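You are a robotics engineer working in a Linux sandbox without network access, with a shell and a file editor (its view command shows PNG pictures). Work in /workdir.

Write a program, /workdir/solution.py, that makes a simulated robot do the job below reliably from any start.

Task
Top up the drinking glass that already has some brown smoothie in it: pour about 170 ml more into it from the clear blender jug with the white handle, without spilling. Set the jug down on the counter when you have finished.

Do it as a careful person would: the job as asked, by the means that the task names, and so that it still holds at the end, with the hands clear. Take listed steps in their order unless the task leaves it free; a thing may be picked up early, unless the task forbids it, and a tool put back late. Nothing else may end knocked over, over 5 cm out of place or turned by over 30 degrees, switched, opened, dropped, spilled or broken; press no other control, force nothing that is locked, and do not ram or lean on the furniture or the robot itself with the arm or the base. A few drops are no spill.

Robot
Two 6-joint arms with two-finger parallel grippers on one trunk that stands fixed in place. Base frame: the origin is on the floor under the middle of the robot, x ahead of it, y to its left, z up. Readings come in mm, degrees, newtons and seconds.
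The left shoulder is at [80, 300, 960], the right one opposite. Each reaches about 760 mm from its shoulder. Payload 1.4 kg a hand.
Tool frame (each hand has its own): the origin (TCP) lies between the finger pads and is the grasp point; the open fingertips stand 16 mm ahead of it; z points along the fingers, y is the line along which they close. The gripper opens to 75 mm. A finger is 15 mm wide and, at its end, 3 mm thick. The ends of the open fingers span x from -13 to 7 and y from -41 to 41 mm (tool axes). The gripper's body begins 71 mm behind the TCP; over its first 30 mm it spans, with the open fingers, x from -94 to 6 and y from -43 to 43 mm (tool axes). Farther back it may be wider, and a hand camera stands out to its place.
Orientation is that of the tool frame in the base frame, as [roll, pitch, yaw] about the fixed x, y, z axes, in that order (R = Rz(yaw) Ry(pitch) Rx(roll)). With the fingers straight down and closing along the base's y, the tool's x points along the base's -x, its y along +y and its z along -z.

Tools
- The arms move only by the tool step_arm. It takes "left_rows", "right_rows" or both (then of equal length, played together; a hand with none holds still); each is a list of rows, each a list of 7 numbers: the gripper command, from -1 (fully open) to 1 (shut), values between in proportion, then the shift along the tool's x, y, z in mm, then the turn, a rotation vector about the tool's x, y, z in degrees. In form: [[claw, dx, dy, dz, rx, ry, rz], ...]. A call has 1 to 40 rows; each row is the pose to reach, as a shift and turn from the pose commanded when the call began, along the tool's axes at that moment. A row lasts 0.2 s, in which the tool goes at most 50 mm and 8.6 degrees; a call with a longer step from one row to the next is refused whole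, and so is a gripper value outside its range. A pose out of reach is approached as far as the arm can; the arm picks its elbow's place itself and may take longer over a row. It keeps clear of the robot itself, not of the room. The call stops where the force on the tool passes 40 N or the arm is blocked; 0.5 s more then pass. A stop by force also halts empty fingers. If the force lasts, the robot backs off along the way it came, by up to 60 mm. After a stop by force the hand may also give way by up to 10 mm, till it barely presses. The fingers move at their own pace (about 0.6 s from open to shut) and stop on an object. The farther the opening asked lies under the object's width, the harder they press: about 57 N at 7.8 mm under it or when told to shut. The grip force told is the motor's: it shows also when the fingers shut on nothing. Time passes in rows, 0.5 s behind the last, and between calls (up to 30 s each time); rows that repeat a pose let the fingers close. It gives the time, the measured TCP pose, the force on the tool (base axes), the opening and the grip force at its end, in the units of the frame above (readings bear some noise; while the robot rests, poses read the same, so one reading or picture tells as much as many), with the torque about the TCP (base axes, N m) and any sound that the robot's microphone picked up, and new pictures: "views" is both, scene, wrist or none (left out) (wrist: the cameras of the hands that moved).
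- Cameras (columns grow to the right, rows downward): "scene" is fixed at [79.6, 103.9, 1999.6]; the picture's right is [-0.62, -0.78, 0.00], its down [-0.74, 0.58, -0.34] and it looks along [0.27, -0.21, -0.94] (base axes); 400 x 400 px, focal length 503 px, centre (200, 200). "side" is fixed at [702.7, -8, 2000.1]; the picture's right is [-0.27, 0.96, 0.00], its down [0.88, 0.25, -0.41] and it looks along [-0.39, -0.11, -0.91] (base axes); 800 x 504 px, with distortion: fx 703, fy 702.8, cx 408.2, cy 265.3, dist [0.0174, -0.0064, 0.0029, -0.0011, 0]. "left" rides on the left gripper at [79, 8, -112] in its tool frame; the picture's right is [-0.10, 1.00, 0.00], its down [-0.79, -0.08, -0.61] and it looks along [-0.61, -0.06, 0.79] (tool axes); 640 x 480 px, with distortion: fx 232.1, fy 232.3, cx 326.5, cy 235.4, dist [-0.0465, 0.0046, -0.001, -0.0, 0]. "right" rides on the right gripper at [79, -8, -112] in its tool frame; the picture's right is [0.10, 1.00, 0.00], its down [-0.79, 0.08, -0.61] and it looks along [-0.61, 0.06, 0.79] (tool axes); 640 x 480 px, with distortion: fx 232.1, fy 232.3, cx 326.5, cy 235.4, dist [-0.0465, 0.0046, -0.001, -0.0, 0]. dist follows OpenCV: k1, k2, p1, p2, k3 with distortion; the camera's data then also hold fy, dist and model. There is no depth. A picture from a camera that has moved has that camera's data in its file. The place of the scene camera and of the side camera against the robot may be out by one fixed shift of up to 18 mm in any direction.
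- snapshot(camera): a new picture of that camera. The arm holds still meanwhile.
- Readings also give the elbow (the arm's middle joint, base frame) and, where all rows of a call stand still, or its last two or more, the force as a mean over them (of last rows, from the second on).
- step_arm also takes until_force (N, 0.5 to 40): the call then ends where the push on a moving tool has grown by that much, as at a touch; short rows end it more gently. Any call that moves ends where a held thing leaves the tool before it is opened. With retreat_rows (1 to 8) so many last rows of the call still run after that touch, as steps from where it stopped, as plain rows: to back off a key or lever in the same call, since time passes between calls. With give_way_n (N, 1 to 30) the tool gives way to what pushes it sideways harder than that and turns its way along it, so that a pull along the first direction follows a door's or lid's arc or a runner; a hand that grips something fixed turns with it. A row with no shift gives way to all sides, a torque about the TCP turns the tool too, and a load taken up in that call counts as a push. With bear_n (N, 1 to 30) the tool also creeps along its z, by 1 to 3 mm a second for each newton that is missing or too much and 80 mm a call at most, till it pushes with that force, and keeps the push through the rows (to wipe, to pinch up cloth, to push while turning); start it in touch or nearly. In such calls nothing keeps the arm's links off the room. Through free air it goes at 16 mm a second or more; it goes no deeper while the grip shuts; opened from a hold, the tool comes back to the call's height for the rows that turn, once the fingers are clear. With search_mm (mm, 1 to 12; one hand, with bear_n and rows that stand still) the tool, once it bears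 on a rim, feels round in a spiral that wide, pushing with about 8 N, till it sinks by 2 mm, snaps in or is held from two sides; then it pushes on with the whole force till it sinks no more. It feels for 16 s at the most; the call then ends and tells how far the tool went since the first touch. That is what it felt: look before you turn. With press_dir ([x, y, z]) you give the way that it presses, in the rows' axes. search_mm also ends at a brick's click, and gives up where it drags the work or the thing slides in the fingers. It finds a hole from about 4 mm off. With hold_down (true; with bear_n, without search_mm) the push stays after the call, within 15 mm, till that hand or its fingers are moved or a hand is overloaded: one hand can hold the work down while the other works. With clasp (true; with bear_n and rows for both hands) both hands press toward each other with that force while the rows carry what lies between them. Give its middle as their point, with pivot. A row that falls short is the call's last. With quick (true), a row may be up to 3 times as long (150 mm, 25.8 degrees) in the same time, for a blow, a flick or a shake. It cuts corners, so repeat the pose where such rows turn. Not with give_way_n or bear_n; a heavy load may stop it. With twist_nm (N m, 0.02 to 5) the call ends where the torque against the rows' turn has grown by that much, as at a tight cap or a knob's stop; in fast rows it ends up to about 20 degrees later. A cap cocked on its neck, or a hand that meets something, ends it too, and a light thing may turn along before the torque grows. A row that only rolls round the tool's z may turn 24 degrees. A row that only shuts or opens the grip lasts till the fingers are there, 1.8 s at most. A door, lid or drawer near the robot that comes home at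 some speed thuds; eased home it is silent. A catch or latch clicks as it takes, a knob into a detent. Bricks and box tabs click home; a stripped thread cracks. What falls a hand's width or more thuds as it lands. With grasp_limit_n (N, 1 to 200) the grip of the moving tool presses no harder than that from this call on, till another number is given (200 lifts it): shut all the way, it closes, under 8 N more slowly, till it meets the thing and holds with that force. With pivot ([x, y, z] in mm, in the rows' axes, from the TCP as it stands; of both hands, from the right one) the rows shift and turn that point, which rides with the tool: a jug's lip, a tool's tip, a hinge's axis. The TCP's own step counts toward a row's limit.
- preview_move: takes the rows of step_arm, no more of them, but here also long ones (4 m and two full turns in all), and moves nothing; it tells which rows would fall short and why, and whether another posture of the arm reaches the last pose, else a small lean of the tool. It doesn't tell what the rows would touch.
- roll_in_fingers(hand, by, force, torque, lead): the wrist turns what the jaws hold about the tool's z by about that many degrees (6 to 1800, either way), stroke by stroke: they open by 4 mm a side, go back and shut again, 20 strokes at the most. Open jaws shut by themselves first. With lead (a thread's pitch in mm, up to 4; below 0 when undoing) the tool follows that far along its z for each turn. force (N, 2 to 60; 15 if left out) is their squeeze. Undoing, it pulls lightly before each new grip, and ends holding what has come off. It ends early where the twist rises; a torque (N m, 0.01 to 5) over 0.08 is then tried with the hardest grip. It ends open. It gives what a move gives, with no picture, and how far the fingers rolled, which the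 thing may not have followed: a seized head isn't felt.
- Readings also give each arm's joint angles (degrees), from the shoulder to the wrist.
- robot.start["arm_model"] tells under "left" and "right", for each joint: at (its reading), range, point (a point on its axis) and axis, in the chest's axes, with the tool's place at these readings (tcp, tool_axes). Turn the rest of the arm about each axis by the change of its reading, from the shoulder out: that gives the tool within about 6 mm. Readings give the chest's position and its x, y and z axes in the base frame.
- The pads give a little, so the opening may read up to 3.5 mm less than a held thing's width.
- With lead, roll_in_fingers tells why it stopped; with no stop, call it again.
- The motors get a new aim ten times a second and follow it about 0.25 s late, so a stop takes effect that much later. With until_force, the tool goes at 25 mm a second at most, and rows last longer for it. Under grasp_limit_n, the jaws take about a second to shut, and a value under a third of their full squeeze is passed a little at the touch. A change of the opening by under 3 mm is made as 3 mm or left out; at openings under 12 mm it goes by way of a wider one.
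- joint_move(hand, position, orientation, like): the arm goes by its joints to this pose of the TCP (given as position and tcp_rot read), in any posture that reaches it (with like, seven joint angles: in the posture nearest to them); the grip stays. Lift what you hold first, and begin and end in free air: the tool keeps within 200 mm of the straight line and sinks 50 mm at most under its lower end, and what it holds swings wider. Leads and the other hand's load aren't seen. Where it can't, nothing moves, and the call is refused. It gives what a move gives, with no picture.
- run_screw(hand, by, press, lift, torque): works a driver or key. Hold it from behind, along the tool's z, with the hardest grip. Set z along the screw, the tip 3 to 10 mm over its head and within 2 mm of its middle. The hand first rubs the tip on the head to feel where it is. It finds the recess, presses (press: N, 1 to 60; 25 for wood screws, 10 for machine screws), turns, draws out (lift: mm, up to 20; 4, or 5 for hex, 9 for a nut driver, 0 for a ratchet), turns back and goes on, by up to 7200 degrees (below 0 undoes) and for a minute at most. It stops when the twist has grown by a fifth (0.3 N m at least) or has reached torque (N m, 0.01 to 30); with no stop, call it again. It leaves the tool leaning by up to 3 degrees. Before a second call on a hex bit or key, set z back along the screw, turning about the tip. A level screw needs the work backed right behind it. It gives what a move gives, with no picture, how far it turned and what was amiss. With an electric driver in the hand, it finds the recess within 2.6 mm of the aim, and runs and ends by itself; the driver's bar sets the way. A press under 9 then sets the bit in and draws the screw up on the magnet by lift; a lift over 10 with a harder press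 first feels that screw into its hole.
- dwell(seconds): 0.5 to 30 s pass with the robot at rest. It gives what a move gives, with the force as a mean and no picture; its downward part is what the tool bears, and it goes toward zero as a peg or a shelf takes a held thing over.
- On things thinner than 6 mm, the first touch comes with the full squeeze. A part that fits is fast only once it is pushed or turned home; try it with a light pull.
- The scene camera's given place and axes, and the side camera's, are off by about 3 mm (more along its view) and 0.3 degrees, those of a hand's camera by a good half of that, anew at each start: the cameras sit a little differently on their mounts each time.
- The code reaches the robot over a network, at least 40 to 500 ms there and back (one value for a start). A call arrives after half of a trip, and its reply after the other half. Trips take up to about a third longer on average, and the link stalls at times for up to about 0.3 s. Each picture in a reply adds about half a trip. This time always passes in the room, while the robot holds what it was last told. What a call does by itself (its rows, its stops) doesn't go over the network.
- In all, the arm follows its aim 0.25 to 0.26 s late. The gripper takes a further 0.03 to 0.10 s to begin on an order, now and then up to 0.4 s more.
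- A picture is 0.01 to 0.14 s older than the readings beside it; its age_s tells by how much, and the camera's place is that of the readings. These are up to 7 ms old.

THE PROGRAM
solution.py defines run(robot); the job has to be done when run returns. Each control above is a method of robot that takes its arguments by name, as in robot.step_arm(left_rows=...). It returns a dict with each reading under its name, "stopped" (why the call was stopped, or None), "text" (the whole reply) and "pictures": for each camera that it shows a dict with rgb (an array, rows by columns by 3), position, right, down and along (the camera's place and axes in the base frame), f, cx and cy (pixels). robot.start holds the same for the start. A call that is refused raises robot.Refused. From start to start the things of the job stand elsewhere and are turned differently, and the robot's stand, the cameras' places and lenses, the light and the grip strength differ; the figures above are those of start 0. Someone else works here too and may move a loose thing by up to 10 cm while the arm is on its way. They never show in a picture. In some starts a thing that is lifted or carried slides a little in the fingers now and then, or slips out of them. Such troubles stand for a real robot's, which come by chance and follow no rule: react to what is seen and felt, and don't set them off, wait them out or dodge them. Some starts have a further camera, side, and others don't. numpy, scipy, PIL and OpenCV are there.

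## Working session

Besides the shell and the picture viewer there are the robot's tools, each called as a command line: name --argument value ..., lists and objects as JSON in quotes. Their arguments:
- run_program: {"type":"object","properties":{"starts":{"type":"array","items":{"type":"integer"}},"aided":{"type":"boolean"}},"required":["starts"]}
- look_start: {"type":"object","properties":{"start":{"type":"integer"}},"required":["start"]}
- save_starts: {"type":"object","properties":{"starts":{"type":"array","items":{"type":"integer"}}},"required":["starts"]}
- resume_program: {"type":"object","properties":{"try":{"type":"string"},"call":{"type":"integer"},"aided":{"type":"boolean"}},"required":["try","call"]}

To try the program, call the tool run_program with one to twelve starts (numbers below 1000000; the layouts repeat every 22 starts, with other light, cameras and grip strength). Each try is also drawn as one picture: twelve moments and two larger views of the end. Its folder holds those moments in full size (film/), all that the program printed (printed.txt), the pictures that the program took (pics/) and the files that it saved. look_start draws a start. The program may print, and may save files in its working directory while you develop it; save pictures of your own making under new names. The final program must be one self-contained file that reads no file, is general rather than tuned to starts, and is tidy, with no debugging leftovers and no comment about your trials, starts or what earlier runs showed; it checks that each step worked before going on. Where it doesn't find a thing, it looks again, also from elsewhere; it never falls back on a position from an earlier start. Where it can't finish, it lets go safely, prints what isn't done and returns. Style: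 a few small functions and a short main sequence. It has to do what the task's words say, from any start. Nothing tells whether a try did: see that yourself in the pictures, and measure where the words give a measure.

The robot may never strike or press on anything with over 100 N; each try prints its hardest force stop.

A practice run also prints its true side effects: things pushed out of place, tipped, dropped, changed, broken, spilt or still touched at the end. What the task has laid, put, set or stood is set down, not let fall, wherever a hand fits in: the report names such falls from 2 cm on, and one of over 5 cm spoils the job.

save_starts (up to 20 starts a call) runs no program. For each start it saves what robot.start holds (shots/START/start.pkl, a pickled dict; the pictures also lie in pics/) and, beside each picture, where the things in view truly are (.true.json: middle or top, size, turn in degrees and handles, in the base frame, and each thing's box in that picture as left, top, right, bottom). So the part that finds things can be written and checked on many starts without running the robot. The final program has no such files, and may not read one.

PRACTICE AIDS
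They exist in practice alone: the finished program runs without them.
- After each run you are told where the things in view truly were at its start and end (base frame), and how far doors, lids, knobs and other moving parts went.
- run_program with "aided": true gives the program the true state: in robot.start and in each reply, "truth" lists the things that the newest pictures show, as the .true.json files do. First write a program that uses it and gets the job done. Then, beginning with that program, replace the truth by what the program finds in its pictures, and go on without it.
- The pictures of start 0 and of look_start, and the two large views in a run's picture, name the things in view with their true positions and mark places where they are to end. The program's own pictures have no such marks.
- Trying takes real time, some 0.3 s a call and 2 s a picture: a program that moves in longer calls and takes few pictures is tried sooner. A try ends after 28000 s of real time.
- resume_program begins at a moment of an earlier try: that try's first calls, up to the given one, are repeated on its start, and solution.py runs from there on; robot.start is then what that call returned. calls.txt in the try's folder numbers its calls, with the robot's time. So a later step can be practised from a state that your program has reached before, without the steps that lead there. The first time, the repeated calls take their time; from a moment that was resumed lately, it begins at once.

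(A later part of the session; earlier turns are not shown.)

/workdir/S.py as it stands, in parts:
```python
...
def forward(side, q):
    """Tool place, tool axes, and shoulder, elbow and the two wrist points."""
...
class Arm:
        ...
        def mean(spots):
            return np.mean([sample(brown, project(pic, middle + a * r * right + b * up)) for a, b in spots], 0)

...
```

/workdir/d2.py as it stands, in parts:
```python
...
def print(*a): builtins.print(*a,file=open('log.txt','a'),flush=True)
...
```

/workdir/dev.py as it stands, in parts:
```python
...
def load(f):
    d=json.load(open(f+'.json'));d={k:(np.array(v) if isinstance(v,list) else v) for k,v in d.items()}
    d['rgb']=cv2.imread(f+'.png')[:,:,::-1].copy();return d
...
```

```bash
cd /workdir && for s in 10 0 21 2; do echo "== $s"; sed 's/  */ /g' runs/037_start$s/log.txt | grep -E "TEST|PLAN|STOP|Again" | cut -c1-120; done;  sed 's/  */ /g' runs/037_start10/log.txt | grep -E "check|sight" | cut -c1-140 | tail -9
```

```text
== 10
PLAN L+ p10 s0 POUR 20 (2.75)
Again: the jug has slipped in the fingers
PLAN L+ p10 s0 POUR 20 (2.74)
TEST held gap 18.1 tilt 11 inhand [ 9.9 33.4 10.7] [ 2.8 3.5 -18. ] foot 18
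TEST loose gap 33.3 tilt 19 inhand [ 0.4 51.1 50.7] [ 15.2 24.1 -26.4] foot 1
TEST shut gap 0.0 tilt 55 inhand [ -93.3 649.3 1017.4] [60.4 57.3 70.4] foot -928
Again: test
== 0
PLAN R+ p10 s0 POUR 90 (2.09)
TEST held gap 17.9 tilt 2 inhand [ 8.1 15.8 6.5] [ 0.4 -1.9 4.4] foot 42
TEST loose gap 33.9 tilt 26 inhand [ 7.1 34.5 27.5] [15.6 26.2 -2.2] foot 1
 STOPPED 37.6 stopped in row 5 (right hand): the arm was blocked; the commanded pose is now the measured one
TEST shut gap 16.6 tilt 15 inhand [ 1.8 44.2 32.2] [ 16.7 1.1 -34.1] foot 1
Again: test
PLAN R+ p10 s0 POUR 90 (2.11)
TEST held gap 17.0 tilt 6 inhand [ 6.8 16.9 8. ] [ 6.8 -0.4 3.9] foot 40
TEST loose gap 33.9 tilt 14 inhand [10.2 31. 27.6] [13.5 19. 2.1] foot 0
 STOPPED 85.9 stopped in row 5 (right hand): the arm was blocked; the commanded pose is now the measured one
TEST shut gap 16.6 tilt 14 inhand [ 7.2 34.8 23.9] [ 10.1 -2.9 -22.6] foot 2
Again: test
== 21
PLAN R+ p20 s0 turn 54 (4.12)
TEST held gap 19.0 tilt 5 inhand [ 3.6 21. 5.2] [3.6 6. 8. ] foot 30
 STOPPED 34.1 stopped in row 5 (right hand): the arm was blocked (hand on something outside); the commanded pose is now 
TEST loose gap 35.1 tilt 5 inhand [ 8.6 35.6 29.4] [ 5.2 20.3 19.5] foot -0
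TEST shut gap 19.2 tilt 5 inhand [ 4.1 39.6 25.1] [ 2.2 6. 10.3] foot 1
 STOPPED 38.7 stopped (right hand): the held thing left the tool; the commanded pose is now the measured one
Again: test
PLAN R+ p10 s25 turn 41 (4.38)
TEST held gap 16.5 tilt 1 inhand [-1.5 6. 9.1] [ 4.8 -2. 0.2] foot 40
TEST loose gap 31.2 tilt 19 inhand [-1.4 23.8 45.5] [19.4 18.2 -6.3] foot 1
 STOPPED 85.3 stopped in row 5 (right hand): the arm was blocked; the commanded pose is now the measured one
TEST shut gap 17.7 tilt 28 inhand [-2.1 24.7 44.8] [ 34.6 17.2 -38.8] foot 1
Again: test
== 2
PLAN R+ p20 s0 turn 51 (4.19)
TEST held gap 18.9 tilt 3 inhand [-4.8 33.6 9.8] [3.3 2.4 9.9] foot 27
TEST loose gap 34.7 tilt 0 inhand [ 40.3 82.8 125.7] [20.8 5.5 34.8] foot 0
TEST shut gap 0.0 tilt 0 inhand [ 41.1 82.2 128.7] [21.2 5.7 34.5] foot 0
Again: test
PLAN R+ p20 s0 turn 47 (5.18)
TEST held gap 18.6 tilt 8 inhand [ 3.5 29.8 7.3] [3.8 1.7 8.8] foot 21
TEST loose gap 34.7 tilt 0 inhand [ 53.7 61.3 101.8] [ 5.9 -2. 44.6] foot 0
TEST shut gap 0.0 tilt 0 inhand [ 54.8 60.2 106.4] [ 6.6 -2.2 44.6] foot 0
Again: test
30 check [0.38, 0.38] gap 18.1 [-0.2 12.7 9.6] [ 1.1 -0.6 4.5] err [-2.6 2.4 -0.7] [ 0.3 0.5 -0.6] 2
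31 check [0.32, 0.21] gap 28.9 [11.5 18.9 15.9] [ 5. 11.5 4.1] err [20.4 3.3 -1.1] [-1.8 -9.4 3.1] 20
31 check [0.22, 0.25] gap 28.9 [ 6.9 5.7 17.9] [ 0.5 4.2 -5.8] err [ -3.7 -4.2 -10.5] [-13.3 -1.8 9. ] 13
32 check [0.23, 0.21] gap 18.1 [ 5.5 9.6 19.9] [-4.5 3.7 -6.7] err [ 2.2 -11.5 -7.9] [-15.9 -3.1 11.7] 14
72 check [0.29, 0.29] gap 25.2 [6.2 4.1 2.9] [-5.1 7.1 4.3] err [17.7 -3.2 6.7] [-8.7 -6. 0.2] 13
73 sight None [0.14, 0.18] true yaw -5.0 tilt 11 [483.0, -225.0, 1087.0]
```

```bash
cd /workdir && cat > pm.py <<'E'
from devs import *
import glob,sys
rows=[]
for d in sorted(sum([glob.glob(f'runs/{a}*') for a in sys.argv[1:]],[])):
    M=pickle.load(open(d+'/moves.pkl','rb'));last={}
    for side,q0,goal,w,trim,q,weight,cmd in M:
        pc=last.get(side);last[side]=cmd
        if weight>7 and pc is not None and cmd is not None and abs(q-goal).max()>0: rows.append((d,side,q0,goal,w,trim,q,weight,cmd,pc))
pickle.dump(rows,open('v/mv.pkl','wb'))
q0,goal,w,trim,q,cmd,pc=[np.array([r[i] for r in rows]) for i in (2,3,4,5,6,8,9)]
e=q-cmd-w;dq=q-q0
print(len(rows))
for j in range(6):
    out=[]
    for lo,hi in ((-99,-8),(-8,-3),(-3,-1),(-1,-.3),(-.3,.3),(.3,1),(1,3),(3,8),(8,99)):
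        m=(dq[:,j]>lo)&(dq[:,j]<=hi);out.append(f"{e[m,j].mean():5.2f}±{e[m,j].std():.2f}" if m.sum()>5 else '     -    ')
    print(j,f'sag {w[:,j].mean():5.1f}',*out)
z=np.array([forward(r[1],r[6])[0][2]-forward(r[1],r[3])[0][2] for r in rows]);print('z err',np.percentile(z,[1,5,25,50,75,95,99]))
E
python3 pm.py 035 036; grep -h inhand runs/035_start{0,1,10,2,21}/moves.txt runs/036_start{3,6,9,11}/moves.txt | awk '{print $NF}' | sort -n | uniq -c | awk '$2>20 && $2<62{printf "%s:%s ",$2,$1}'; sed 's/  */ /g' runs/036_start11/moves.txt | grep inhand | head -22 | cut -c1-175
```

```text
956
0 sag   0.0  0.07±0.12  0.15±0.13  0.23±0.16  0.21±0.11  0.02±0.18 -0.21±0.11 -0.20±0.12 -0.16±0.13 -0.04±0.12
1 sag   3.2  0.96±0.27  0.85±0.26  1.04±0.36  1.02±0.46 -0.32±0.65 -0.74±0.20 -0.71±0.21 -0.69±0.16 -0.88±0.28
2 sag   2.8  0.85±0.68  0.81±0.35  0.65±0.42  0.77±0.35  0.40±0.55 -0.65±0.34 -0.66±0.35 -0.63±0.26 -0.75±0.29
3 sag   9.7  0.52±0.62  0.52±0.56  0.37±0.85  0.04±0.86 -0.17±0.66 -0.33±0.64 -0.53±0.65 -0.70±0.71 -0.89±1.39
4 sag  -0.1  0.41±0.40  0.42±0.35  0.37±0.52  0.36±0.41  0.14±0.44 -0.19±0.36 -0.28±0.43 -0.32±0.31 -0.49±0.52
5 sag   0.7 -0.18±0.54  0.13±1.00  0.26±0.58  0.30±0.42 -0.09±0.51 -0.35±0.45 -0.43±0.49 -0.20±0.73 -0.20±0.51
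z err [-16.2  -8.5  -1.7   0.2   2.3   7.4  14.7]
21:3 22:1 23:5 24:5 25:1 26:2 27:1 28:2 29:2 30:3 31:5 32:3 33:5 34:5 35:9 36:9 37:16 38:10 39:9 40:15 41:24 42:19 43:23 44:23 45:24 46:22 47:13 48:5 49:8 50:13 51:4 52:3 53:10 54:4 55:3 56:1 57:4 58:4 59:5 60:3 61:4 32.2 l goal [55 35 58 9 50 -8] q-goal [ 0. 0.2 -0.5 0.1 0.1 0.1] err [ 0.7 -0.7 0.6] w 3.1 gap 16.4 53.0 inhand [-5.9 -0.3 4.8] [ 1.5 -4.8 -2.7] foot -0
33.2 l goal [55 36 57 10 50 -8] q-goal [-0.1 0.2 -0.2 -0.2 0.1 -0.2] err [ 2.1 -0.5 -0. ] w 6.1 gap 16.4 53.1 inhand [-5.1 -0.2 5.1] [ 0.9 -3.8 -2.6] foot -0
34.2 l goal [55 36 56 10 50 -8] q-goal [ 0. 0.1 0.1 -0.5 0.2 -0.4] err [ 1.5 -1. 0.3] w 9.0 gap 16.4 53.0 inhand [-5.4 -0.2 7.6] [ 0.4 -3.6 -1.9] foot 0
35.2 l goal [55 37 49 16 50 -8] q-goal [ 0. 0. 0.4 -1. 0.2 -0.5] err [ 1.9 -1.3 0.1] w 10.2 gap 16.4 52.6 inhand [-5.7 0.1 8.1] [ 0.2 -3.8 -1.8] foot 20
37.2 l goal [54 38 44 16 50 -4] q-goal [ 0.5 -0.2 -1. -0.1 0.3 -0.9] err [-3.2 -1.7 9.2] w 10.2 gap 16.4 53.1 inhand [-1.8 2.9 7.8] [ 2. -3.9 -2.7] foot 55
39.1 l goal [53 37 46 15 50 -4] q-goal [ 0.2 0.7 -0.4 -0.1 0.1 -0.2] err [ 0.1 -3.3 -3.5] w 10.2 gap 16.4 52.9 inhand [-3.4 2.4 8.5] [ 1.5 -3.3 -2.4] foot 38
40.3 l goal [53 24 66 7 55 -2] q-goal [ 0. 2.1 -1. 1.4 -0.1 0. ] err [ 2.9 -4.8 -16.9] w 10.2 gap 16.4 53.0 inhand [-4.1 1.5 9.3] [ 1.9 -3. -1.4] foot 18
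42.3 l goal [52 16 78 2 57 -1] q-goal [-0. 0.5 -0.6 0.4 -0.3 -0.3] err [ 0.5 -1.1 -1.2] w 10.2 gap 16.4 52.8 inhand [-4.8 1.7 8.4] [ 3.4 -3.1 1.2] foot 38
44.4 l goal [50 9 89 -4 59 0] q-goal [ 0.1 0.2 0.4 -0.3 0.4 -0.1] err [ 1. -0.6 -3.8] w 10.2 gap 16.2 53.3 inhand [-4.7 0.9 7.5] [ 3.6 -3.5 1.7] foot 39
46.3 l goal [47 4 94 -5 60 0] q-goal [-0.3 0. 0.1 0.1 -0.3 0.2] err [ 1. 1.1 -1.4] w 10.2 gap 16.2 53.3 inhand [-5.6 0.7 6.7] [ 3.6 -3.4 2.5] foot 40
48.2 l goal [44 2 96 -3 60 0] q-goal [ 0.1 -0.1 -0. -0.9 0. 0.5] err [-0.3 -0.9 4.3] w 10.2 gap 16.2 52.9 inhand [-5.4 0.6 5.6] [ 3.7 -3.3 2. ] foot 47
50.2 l goal [40 1 97 -2 60 1] q-goal [-0.1 0.2 0.1 -0.7 0.1 -0. ] err [ 1.9 -0.6 0.2] w 10.2 gap 16.2 53.1 inhand [-8.3 0.5 6.5] [ 4.4 -3.4 2.4] foot 40
52.0 l goal [ 38 -1 101 -7 66 2] q-goal [-0.1 -0. -0.3 1.5 -0.4 -0.3] err [-1.7 0.9 -2.5] w 10.2 gap 16.2 52.8 inhand [-5.9 1. 6.2] [ 3.7 -3.8 2.4] foot 39
58.3 l goal [ 38 -1 100 -6 66 2] q-goal [-0.1 -0.4 1.2 -0.7 -0.4 0.1] err [-1.6 1.2 -4.3] w 10.2 gap 16.2 53.2 inhand [-8.1 0.1 5.5] [ 4.2 -3.3 2.1] foot 38
60.5 l goal [35 1 92 0 60 10] q-goal [ 0.3 -1.8 0.7 -0.9 0.4 0.2] err [-6.6 2.4 12. ] w 10.2 gap 16.2 53.3 inhand [-4.9 1.7 3.3] [ 4. -3.7 2.4] foot 59
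62.7 l goal [32 3 88 0 56 22] q-goal [ 0.2 -0.6 1. -0.1 1.1 -0.3] err [-0.6 1.1 -2.9] w 10.2 gap 16.2 53.3 inhand [-7.6 1.8 3.3] [ 3.6 -3.4 2.9] foot 38
64.9 l goal [28 7 83 1 51 32] q-goal [ 0.2 -0.7 0.4 -0.2 0.7 -0.4] err [-1.8 0.5 2.7] w 10.2 gap 16.2 53.0 inhand [-8.6 3.1 1.8] [ 3.5 -3.4 3.2] foot 46
67.1 l goal [24 11 79 0 46 43] q-goal [ 0. -0.2 0.3 0.3 0.5 -0.1] err [ 0.5 0.6 -1.7] w 10.2 gap 16.2 53.0 inhand [-8.3 3.2 0.2] [ 3.8 -4. 3.1] foot 43
69.3 l goal [20 15 78 -5 41 55] q-goal [-0.2 0.1 -0. 0.7 0.4 -0.3] err [ 2.2 1.2 -3. ] w 10.2 gap 16.2 52.8 inhand [-8.3 3.2 0. ] [ 2.5 -4.5 3.5] foot 40
71.6 l goal [ 17 19 77 -10 37 66] q-goal [ 0.1 0.2 -0.3 0.5 0.3 -0.3] err [ 1. -0.5 -0.8] w 10.2 gap 16.2 52.7 inhand [-9.2 3.7 -0.5] [ 3.1 -3.9 3.2] foot 45
73.8 l goal [17 19 77 -9 38 65] q-goal [-0.2 0.6 -0.3 -0.9 -0.5 0.4] err [ 2.2 0.4 -0.5] w 10.2 gap 16.2 53.0 inhand [-8.9 3.7 -0.1] [ 2.7 -4.5 3.3] foot 45
77.3 l goal [ 17 20 75 -10 37 69] q-goal [ 0.1 -0.4 -0.3 0.2 0.2 -0.2] err [-2.3 -0.1 5.2] w 10.2 gap 16.2 52.6 inhand [-9.2 3.5 -0.6] [ 2.9 -3.9 3.3] foot 60
```

```bash
cd /workdir; ls; wc -l src/*.py; cat src/a_base.py src/b_cam.py src/c_arm.py src/d_plan.py
```

```text
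S.py
d2.py
dbg.py
dev.py
devs.py
e1.py
e2.py
e3.py
e4.py
e5.py
e6.py
fit1.py
fit2.py
grid.py
hdr.py
kin0.py
lg.sh
lib.py
mk.sh
mont.py
mont2.py
p1.py
p10.py
p11.py
p12.py
p13.py
p14.py
p15.py
p16.py
p2.py
p3.py
p4.py
p5.py
p6.py
p7.py
p8.py
p9.py
pf.py
pg.py
pg2.py
pics
pm.py
ps.py
reg.py
runs
shots
show.py
solution.py
src
src_v1
start0
t1.py
t2.py
t3.py
t4.py
t5.py
t6.py
t7.py
tab.py
v
x1.py
x2.py
x3.py
x4.py
x5.py
x6.py
x7.py
x7b.py
x8.py
x9.py
  136 src/a_base.py
  106 src/b_cam.py
   75 src/c_arm.py
   79 src/d_plan.py
  179 src/e_see.py
  145 src/f_hold.py
  265 src/g_act.py
   21 src/h_main.py
 1006 total
from collections import namedtuple
from itertools import product

import cv2
import numpy as np
from scipy.interpolate import CubicSpline
from scipy.optimize import least_squares
from scipy.spatial.transform import Rotation

EX, EY, EZ = np.eye(3)
FORWARD = np.array([[0, 0, 1.0], [0, 1, 0], [-1, 0, 0]])
SIDE = {"left": 1, "right": -1}
LOW = np.array([-148, -88, 16, -88, 2, -118.0])
HIGH = np.array([173, 118, 175, 88, 178, 118.0])
STIFFNESS = np.array([80, 80, 80, 10, 10, 10.0])
WRIST = np.array([166.3, 0, -44])
COUNTER = 940.0


class GiveUp(Exception):
    """The job cannot go on."""


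class Retry(Exception):
    """A step did not work; look again and plan anew."""


def turn(axis, degrees):
    return cv2.Rodrigues(np.asarray(axis, float) * np.radians(degrees))[0]


def rotvec(R):
    return Rotation.from_matrix(R).as_rotvec(degrees=True)


def norm(v):
    return np.linalg.norm(v, axis=-1)


def unit(v):
    return v / norm(v)[..., None]


def bearing(v):
    return np.degrees(np.arctan2(v[1], v[0]))


def heading(degrees):
    return np.array([np.cos(np.radians(degrees)), np.sin(np.radians(degrees)), 0])


def aim(yaw, pitch, roll=0):
    """Tool axes with the fingers pointing along yaw, dipped by pitch."""
    return turn(EZ, yaw) @ turn(EY, pitch) @ turn(EX, roll) @ FORWARD


def compose(a, b):
    """Pose b, given in the axes of pose a, in the axes that a is given in. A pose is (place, axes)."""
    return a[0] + a[1] @ b[0], a[1] @ b[1]


def undo(a):
    return -a[1].T @ a[0], a[1].T


def tilt_of(pose):
    return np.degrees(np.arccos(np.clip(pose[1][2, 2], -1, 1)))


def raised(pose, by):
    return pose[0] + by * EZ, pose[1]


def upright(x, y, yaw, lift=0.0):
    return np.array([x, y, COUNTER + lift]), turn(EZ, yaw)


def forward(side, q):
    """Tool place, tool axes, and shoulder, elbow and the two wrist points."""
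    R = turn(EZ, -side * q[0])
    points = [np.array([60, 300.0 * side, 960]) + 20 * R[:, 0]]
    for angle, link in ((q[1], [0, 0, 264]), (q[2] - 90, [245, 0, 60]), (q[3], [74, 0, 0])):
        R = R @ turn(EY, angle)
        points.append(points[-1] + R @ link)
    R = R @ turn(EZ, side * (q[4] - 90)) @ turn(EX, -side * q[5])
    return points[-1] + R @ WRIST, R @ FORWARD, np.array(points)


def inverse(side, p, R):
    """Joint angles for a tool pose; the elbow comes out straight where it is too far."""
    R = R @ FORWARD.T
    w = p - R @ WRIST - [60, 300.0 * side, 960]
    swing = np.arctan2(w[1], w[0])
    M = turn(EZ, -np.degrees(swing)) @ R
    pitch = np.arctan2(-M[2, 0], M[0, 0])
    r, z = np.hypot(w[0], w[1]) - 20 - 74 * np.cos(pitch), w[2] + 74 * np.sin(pitch)
    d, fore = np.hypot(r, z), np.hypot(245, 60)
    q2 = np.arctan2(r, z) - np.arccos(np.clip((264**2 + d**2 - fore**2) / (528 * d), -1, 1))
    q3 = np.arccos(np.clip((d**2 - 264**2 - fore**2) / (528 * fore), -1, 1)) + np.arctan2(60, 245)
    q5 = np.pi / 2 + side * np.arcsin(np.clip(M[1, 0], -1, 1))
    q6 = side * np.arctan2(M[1, 2], M[1, 1])
    return np.degrees([-side * swing, q2, q3, pitch - q2 - q3 + np.pi / 2, q5, q6])


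def jacobian(side, q, point):
    """Motion of a point on the tool (mm) and turn of the tool for one radian at each joint."""
    _, R, points = forward(side, q)
    base = turn(EZ, -side * q[0])
    up = base @ turn(EY, q[1] + q[2] + q[3] - 90) @ EZ
    axes = np.array([-side * EZ, base[:, 1], base[:, 1], base[:, 1], side * up, -side * R[:, 2]])
    origins = np.vstack([[60, 300.0 * side, 960], points, points[3]])
    return np.hstack([np.cross(axes, point - origins), axes]).T


def sag(side, q, centre):
    """Degrees that each joint gives for one newton of load at this point of the tool."""
    p, R, _ = forward(side, q)
    return -np.degrees(jacobian(side, q, p + R @ centre)[2] / 1000 / STIFFNESS)


def slack(q):
    """Degrees left to the nearest joint limit."""
    return min((q - LOW).min(), (HIGH - q).min())


def strides(a, b, step=40):
    """How many moves of about this length lead from pose a to pose b."""
    return int(max(norm(b[0] - a[0]), 3 * norm(rotvec(b[1] @ a[1].T))) / step) + 1


def between(a, b, count):
    """Poses along the straight way from pose a (left out) to pose b."""
    spin = rotvec(b[1] @ a[1].T)
    return [(a[0] + (b[0] - a[0]) * t, turn(spin, t) @ a[1]) for t in np.arange(1, count + 1) / count]


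def snap(robot, camera):
    return robot.snapshot(camera=camera)["pictures"][camera]


def project(pic, points):
    d = np.asarray(points) - pic["position"]
    z = np.maximum(d @ pic["along"], 0.2 * norm(d))
    x, y = d @ pic["right"] / z, d @ pic["down"] / z
    k1, k2, p1, p2, k3 = pic.get("dist", np.zeros(5))
    r = x * x + y * y
    x, y = x * k + 2 * p1 * x * y + p2 * (r + 2 * x * x), y * k + p1 * (r + 2 * y * y) + 2 * p2 * x * y
    return np.stack([pic["cx"] + pic["f"] * x, pic["cy"] + pic.get("fy", pic["f"]) * y], -1)


def sample(image, uv):
    flat = uv.astype(np.float32).reshape(-1, uv.shape[-2], 2)
    out = cv2.remap(image, flat, None, cv2.INTER_LINEAR, borderMode=cv2.BORDER_REPLICATE)
    return out.reshape(uv.shape[:-1] + image.shape[2:])


def in_view(pic, uv):
    """Pixels that lie in the picture and, for a hand's camera, beside the gripper."""
    u, v = uv[..., 0], uv[..., 1]
    height, width = pic["rgb"].shape[:2]
    ok = (u > 2) & (u < width - 3) & (v > 2) & (v < height - 3)
    return ok & (sample(pic["gripper"], uv) == 0) if "gripper" in pic else ok


def gripper_mask(pic, p, R, gap):
    mask = np.zeros(pic["rgb"].shape[:2], np.uint8)
    mask[296:, 140:510] = 255
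    finger = np.array([(8, -1, 17), (-13, -1, 17), (8, 4, 17), (8, -1, -71), (8, 24, -62), (-60, -1, -40)])
    for sign in (1, -1):
        corners = p + (finger + [0, gap / 2, 0]) * [1, sign, 1] @ R.T
        cv2.fillConvexPoly(mask, cv2.convexHull(project(pic, corners).astype(np.int32)), 255)
    return cv2.dilate(mask, np.ones((7, 7), np.uint8))


def displaced(pic, error):
    R = turn(error[3:], 1)
    eye, (p, tool) = pic["position"] + error[:3], pic["tool"]
    axes = {k: R @ pic[k] for k in ("right", "down", "along")}
    return dict(pic, position=eye, tool=(eye + R @ (p - pic["position"]), R @ tool), **axes)


def blur(image, sigma):
    return cv2.GaussianBlur(image, (0, 0), sigma)


CELL = 1.5
MAP_CORNER = np.array([300.0, -600.0])
MAP = np.dstack([*np.mgrid[300:1050:CELL, -600:600:CELL], np.full((500, 800), COUNTER)])


def speckles(pic):
    """The counter's pattern as seen from above, and where the picture shows it well."""
    uv, reach = project(pic, MAP), norm(MAP - pic["position"])
    ok = in_view(pic, uv) & (reach**2 < 7 * pic["f"] * (pic["position"][2] - COUNTER))
    flat = sample(np.log(cv2.cvtColor(pic["rgb"], cv2.COLOR_RGB2GRAY) + np.float32(10)), uv)
    flat = blur(flat, 1.3 if "gripper" in pic else 0.7) - blur(flat, 4)
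    return flat / np.sqrt(blur(flat * flat, 6) + 1e-4) * ok, ok


def match_speckles(reference, pic, search, half=14):
    """Places on the counter as the picture has them, and as the reference has them."""
    flat, ok = speckles(pic)
    ok = cv2.erode((ok & reference[1]).astype(np.uint8), np.ones((2 * half - 3,) * 2, np.uint8))
    pairs = []
    for i, j in (np.argwhere(ok[half:-half:half, half:-half:half]) + 1) * half:
        i0, j0 = max(0, i - half - search), max(0, j - half - search)
        area = reference[0][i0:i + half + search + 1, j0:j + half + search + 1]
        c = cv2.matchTemplate(area, flat[i - half:i + half + 1, j - half:j + half + 1], cv2.TM_CCOEFF_NORMED)
        a, b = np.unravel_index(c.argmax(), c.shape)
        if c[a, b] > 0.4 and 0 < a < c.shape[0] - 1 and 0 < b < c.shape[1] - 1:
            pairs.append((i, j, i0 + half + a + peak(*c[a - 1:a + 2, b]), j0 + half + b + peak(*c[a, b - 1:b + 2])))
    pairs = np.reshape(pairs, (-1, 2, 2)) * CELL + MAP_CORNER
    return pairs[:, 0], pairs[:, 1]


def peak(left, middle, right):
    return 0.5 * (left - right) / (left - 2 * middle + right - 1e-9)


def register(reference, pic, error):
    """How far a hand's camera truly lies from its reading, by the counter's pattern; None if unseen."""
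    for search in (40, 10, 4):
        guess = displaced(pic, error)
        seen, true = match_speckles(reference, guess, search)
        if len(seen) < 12:
            return None
        _, good = cv2.findHomography(seen, true, cv2.RANSAC, 4 if search > 20 else 2.5, maxIters=4000)
        if good is None:
            return None
        good = good.ravel() > 0
        rays = (np.c_[seen, np.full(len(seen), COUNTER)] - guess["position"])[good] @ turn(error[3:], 1)

        def misfit(e, start=error):
            r, eye = rays @ turn(e[3:], 1).T, pic["position"] + e[:3]
            hits = (eye + r * (COUNTER - eye[2]) / r[:, 2:])[:, :2]
            return np.r_[(hits - true[good]).ravel(), (e - start) / [15, 15, 15, 5, 5, 5]]

        error = least_squares(misfit, error, loss="soft_l1").x
    return error if good.sum() >= 30 and norm(error[:3]) < 50 and norm(error[3:]) < 15 else None


class Arm:
    """One arm. Poses are true ones, in the scene camera's frame; joint angles are readings."""

    SPREAD = np.array([0.6, 0.5, 0.6, 2, 1.5, 2.5, 2, 2, 2, 12, 9, 4])

    def __init__(self, robot, name, reference):
        self.robot, self.name, self.side, self.reference, self.other = robot, name, SIDE[name], reference, None
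        self.read(robot.start)
        self.goal, self.weight, self.centre, self.trim = self.q.copy(), 0.0, np.zeros(3), np.zeros(6)
        self.model, self.records = np.zeros(12), []
        self.place(robot.start["pictures"][name])

    def read(self, reply):
        self.q = np.delete(reply[self.name + "_joint angles"], 2)
        self.gap, self.time = reply[self.name + "_finger_gap"], reply["t"]

    def pose(self, q=None):
        """The model holds the errors of the six joints, of the tool's place and of the shoulder's."""
        p, R, _ = forward(self.side, (self.q if q is None else q) + self.model[:6])
        return p + R @ self.model[6:9] + self.model[9:], R

    def joints(self, p, R):
        return inverse(self.side, p - R @ self.model[6:9] - self.model[9:], R) - self.model[:6]

    def go(self, goal, weight=None):
        """Go to these joint angles, aiming as much higher as the load pulls the arm down."""
        self.goal, self.weight = goal, self.weight if weight is None else weight
        command = np.clip(goal - self.weight * sag(self.side, goal, self.centre) + self.trim, LOW + 1, HIGH - 1)
        p, R, _ = forward(self.side, command)
        angles = Rotation.from_matrix(R).as_euler("xyz", degrees=True)
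        try:
            reply = self.robot.joint_move(hand=self.name, position=p.tolist(), orientation=angles.tolist(),
                                          like=np.insert(command, 2, 0).tolist())
            self.read(reply)
        except self.robot.Refused as refusal:
            reply = {"stopped": str(refusal)}
        if reply["stopped"]:
            self.goal = self.q.copy()
            raise Retry(f"the {self.name} arm did not get there: {reply['stopped']}")

    def line(self, p, R, step=40):
        here = self.pose(self.goal)
        for pose in between(here, (p, R), strides(here, (p, R), step)):
            self.go(self.joints(*pose))

    def settle(self):
        self.trim = self.trim + 0.8 * (self.goal - self.q)
        self.go(self.goal)

    def grip(self, claw):
        self.read(self.robot.step_arm(**{self.name + "_rows": [[claw, 0, 0, 0, 0, 0, 0]] * 5}))

    def look(self, anew=True):
        return self.place(snap(self.robot, self.name), anew)

    def place(self, pic, anew=True):
        """The picture with its camera where it truly is: by the model, or anew by the counter's pattern."""
        p, R, _ = forward(self.side, self.q)
        pic = dict(pic, tool=(p, R), gripper=gripper_mask(pic, p, R, self.gap))
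        J = jacobian(self.side, self.q, pic["position"])
        effect = np.block([[np.radians(J[:3]), R, np.eye(3)], [J[3:], np.zeros((3, 6))]])
        for nod in (0, 3, -3, 6, -6) if anew else ():
            error = register(self.reference, pic, effect @ self.model + np.r_[0, 0, 0, nod * pic["right"]])
            if error is not None:
                self.learn(effect, error)
                return dict(displaced(pic, error), placed=True)
        return dict(displaced(pic, effect @ self.model), placed=False)

    def learn(self, effect, error):
        def misfit(model):
            return np.r_[np.ravel([(e @ model - seen) / np.repeat([1.5, 0.3], 3) for e, seen in self.records]),
                         model / self.SPREAD]

        self.records.append((effect, error))
        self.model = least_squares(misfit, self.model, loss="soft_l1").x
HAND_BALLS = np.array([[-3, 32, 4, 14], [-3, -32, 4, 14], [-22, 28, -32, 28], [-22, -28, -32, 28],
                       [-18, 22, -85, 32], [-18, -22, -85, 32], [-70, 22, -85, 32], [-70, -22, -85, 32],
                       [-44, 0, -125, 42], [-44, 0, -170, 58], [85, 0, -118, 22], [40, 0, -118, 14]], float)
JUG_BALLS = np.array([[0, 0, 40, 62], [0, 0, 110, 64], [0, 0, 195, 80], [-90, 0, 200, 38], [-85, 0, 125, 38]], float)
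GLASS_TOP, GLASS_RADIUS = COUNTER + 114, 42.0
JUG_HEIGHT = 245.0


def placed(pose, body):
    return np.c_[pose[0] + body[:, :3] @ pose[1].T, body[:, 3]]


def balls(arm, q):
    """The arm as balls: x, y, z, radius."""
    _, elbow, wrist, _ = forward(arm.side, q)[2]
    return np.vstack([placed(arm.pose(q), HAND_BALLS), np.c_[np.linspace(elbow, wrist, 5), [50, 42, 42, 42, 50]]])


def glass_post(glass):
    """The glass as an upright post: x, y, radius, top."""
    return [(*glass[:2], GLASS_RADIUS + 2, GLASS_TOP)]


def all_posts(things):
    place, spout, top = things.jug[:2], heading(things.jug[2])[:2], COUNTER + JUG_HEIGHT
    return [(*(place + 5 * spout), 71, top), (*(place - 95 * spout), 35, top)] + glass_post(things.glass)


def post_room(body, posts):
    x, y, z, r = body.T
    return min(((np.hypot(np.maximum(np.hypot(x - px, y - py) - size, 0), np.maximum(z - top, 0)) - r).min()
                for px, py, size, top in posts), default=np.inf)


def ball_room(body, other):
    return (norm(body[:, None, :3] - other[:, :3]) - body[:, 3:] - other[:, 3]).min()


def clearance(body, posts, other):
    """Least room between these balls and low things on the counter, upright things, and other balls."""
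    x, _, z, r = body.T
    low = (np.hypot(np.maximum(320 - x, 0), np.maximum(z - COUNTER - 45, 0)) - r).min()
    return min(low, post_room(body, posts), ball_room(body, other) - 10)


def route(arm, target, posts, other):
    """Corners of a free way through joint space."""
    start = arm.goal
    need = min(25, *(clearance(balls(arm, q), posts, other) - 3 for q in (start, target)))

    def free(a, b):
        steps = np.linspace(a, b, int(abs(b - a).max() / 3) + 2)[1:]
        return all(clearance(balls(arm, q), posts, other) > need for q in steps)

    if free(start, target):
        return [target]
    random = np.random.default_rng(0)
    for attempt in range(600):
        shares = (0.5,) if attempt < 150 else (0.15, 0.85)
        away = np.array([0, -20, -15, 0, 0, 0]) + random.normal(0, [10, 15, 15, 15, 15, 5]) * min(2, 0.5 + attempt / 60)
        corners = [np.clip(start + (target - start) * s + away, LOW + 5, HIGH - 5) for s in shares] + [target]
        if all(free(a, b) for a, b in zip([start] + corners, corners)):
            return corners
    raise GiveUp(f"no free way for the {arm.name} arm")


def travel(arm, target, posts, load=()):
    """Move an empty hand round the things, the other arm and what that holds."""
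    if abs(target - arm.goal).max() > 0.1:
        arm.trim = np.zeros(6)
        for corner in route(arm, target, posts, np.vstack([balls(arm.other, arm.other.q), *load])):
            for q in np.linspace(arm.goal, corner, int(abs(corner - arm.goal).max() / 35) + 2)[1:]:
                arm.go(q)


def rest_pose(arm, view=0):
    """Drawn back from the counter, looking over it in one of several ways."""
    x, y, z, yaw, pitch = ((250, 285, 1150, -10, 36), (275, 250, 1230, -10, 48), (260, 380, 1190, -22, 42))[view % 3]
    return inverse(arm.side, np.array([x, y * arm.side, z]), aim(yaw * arm.side, pitch))
```

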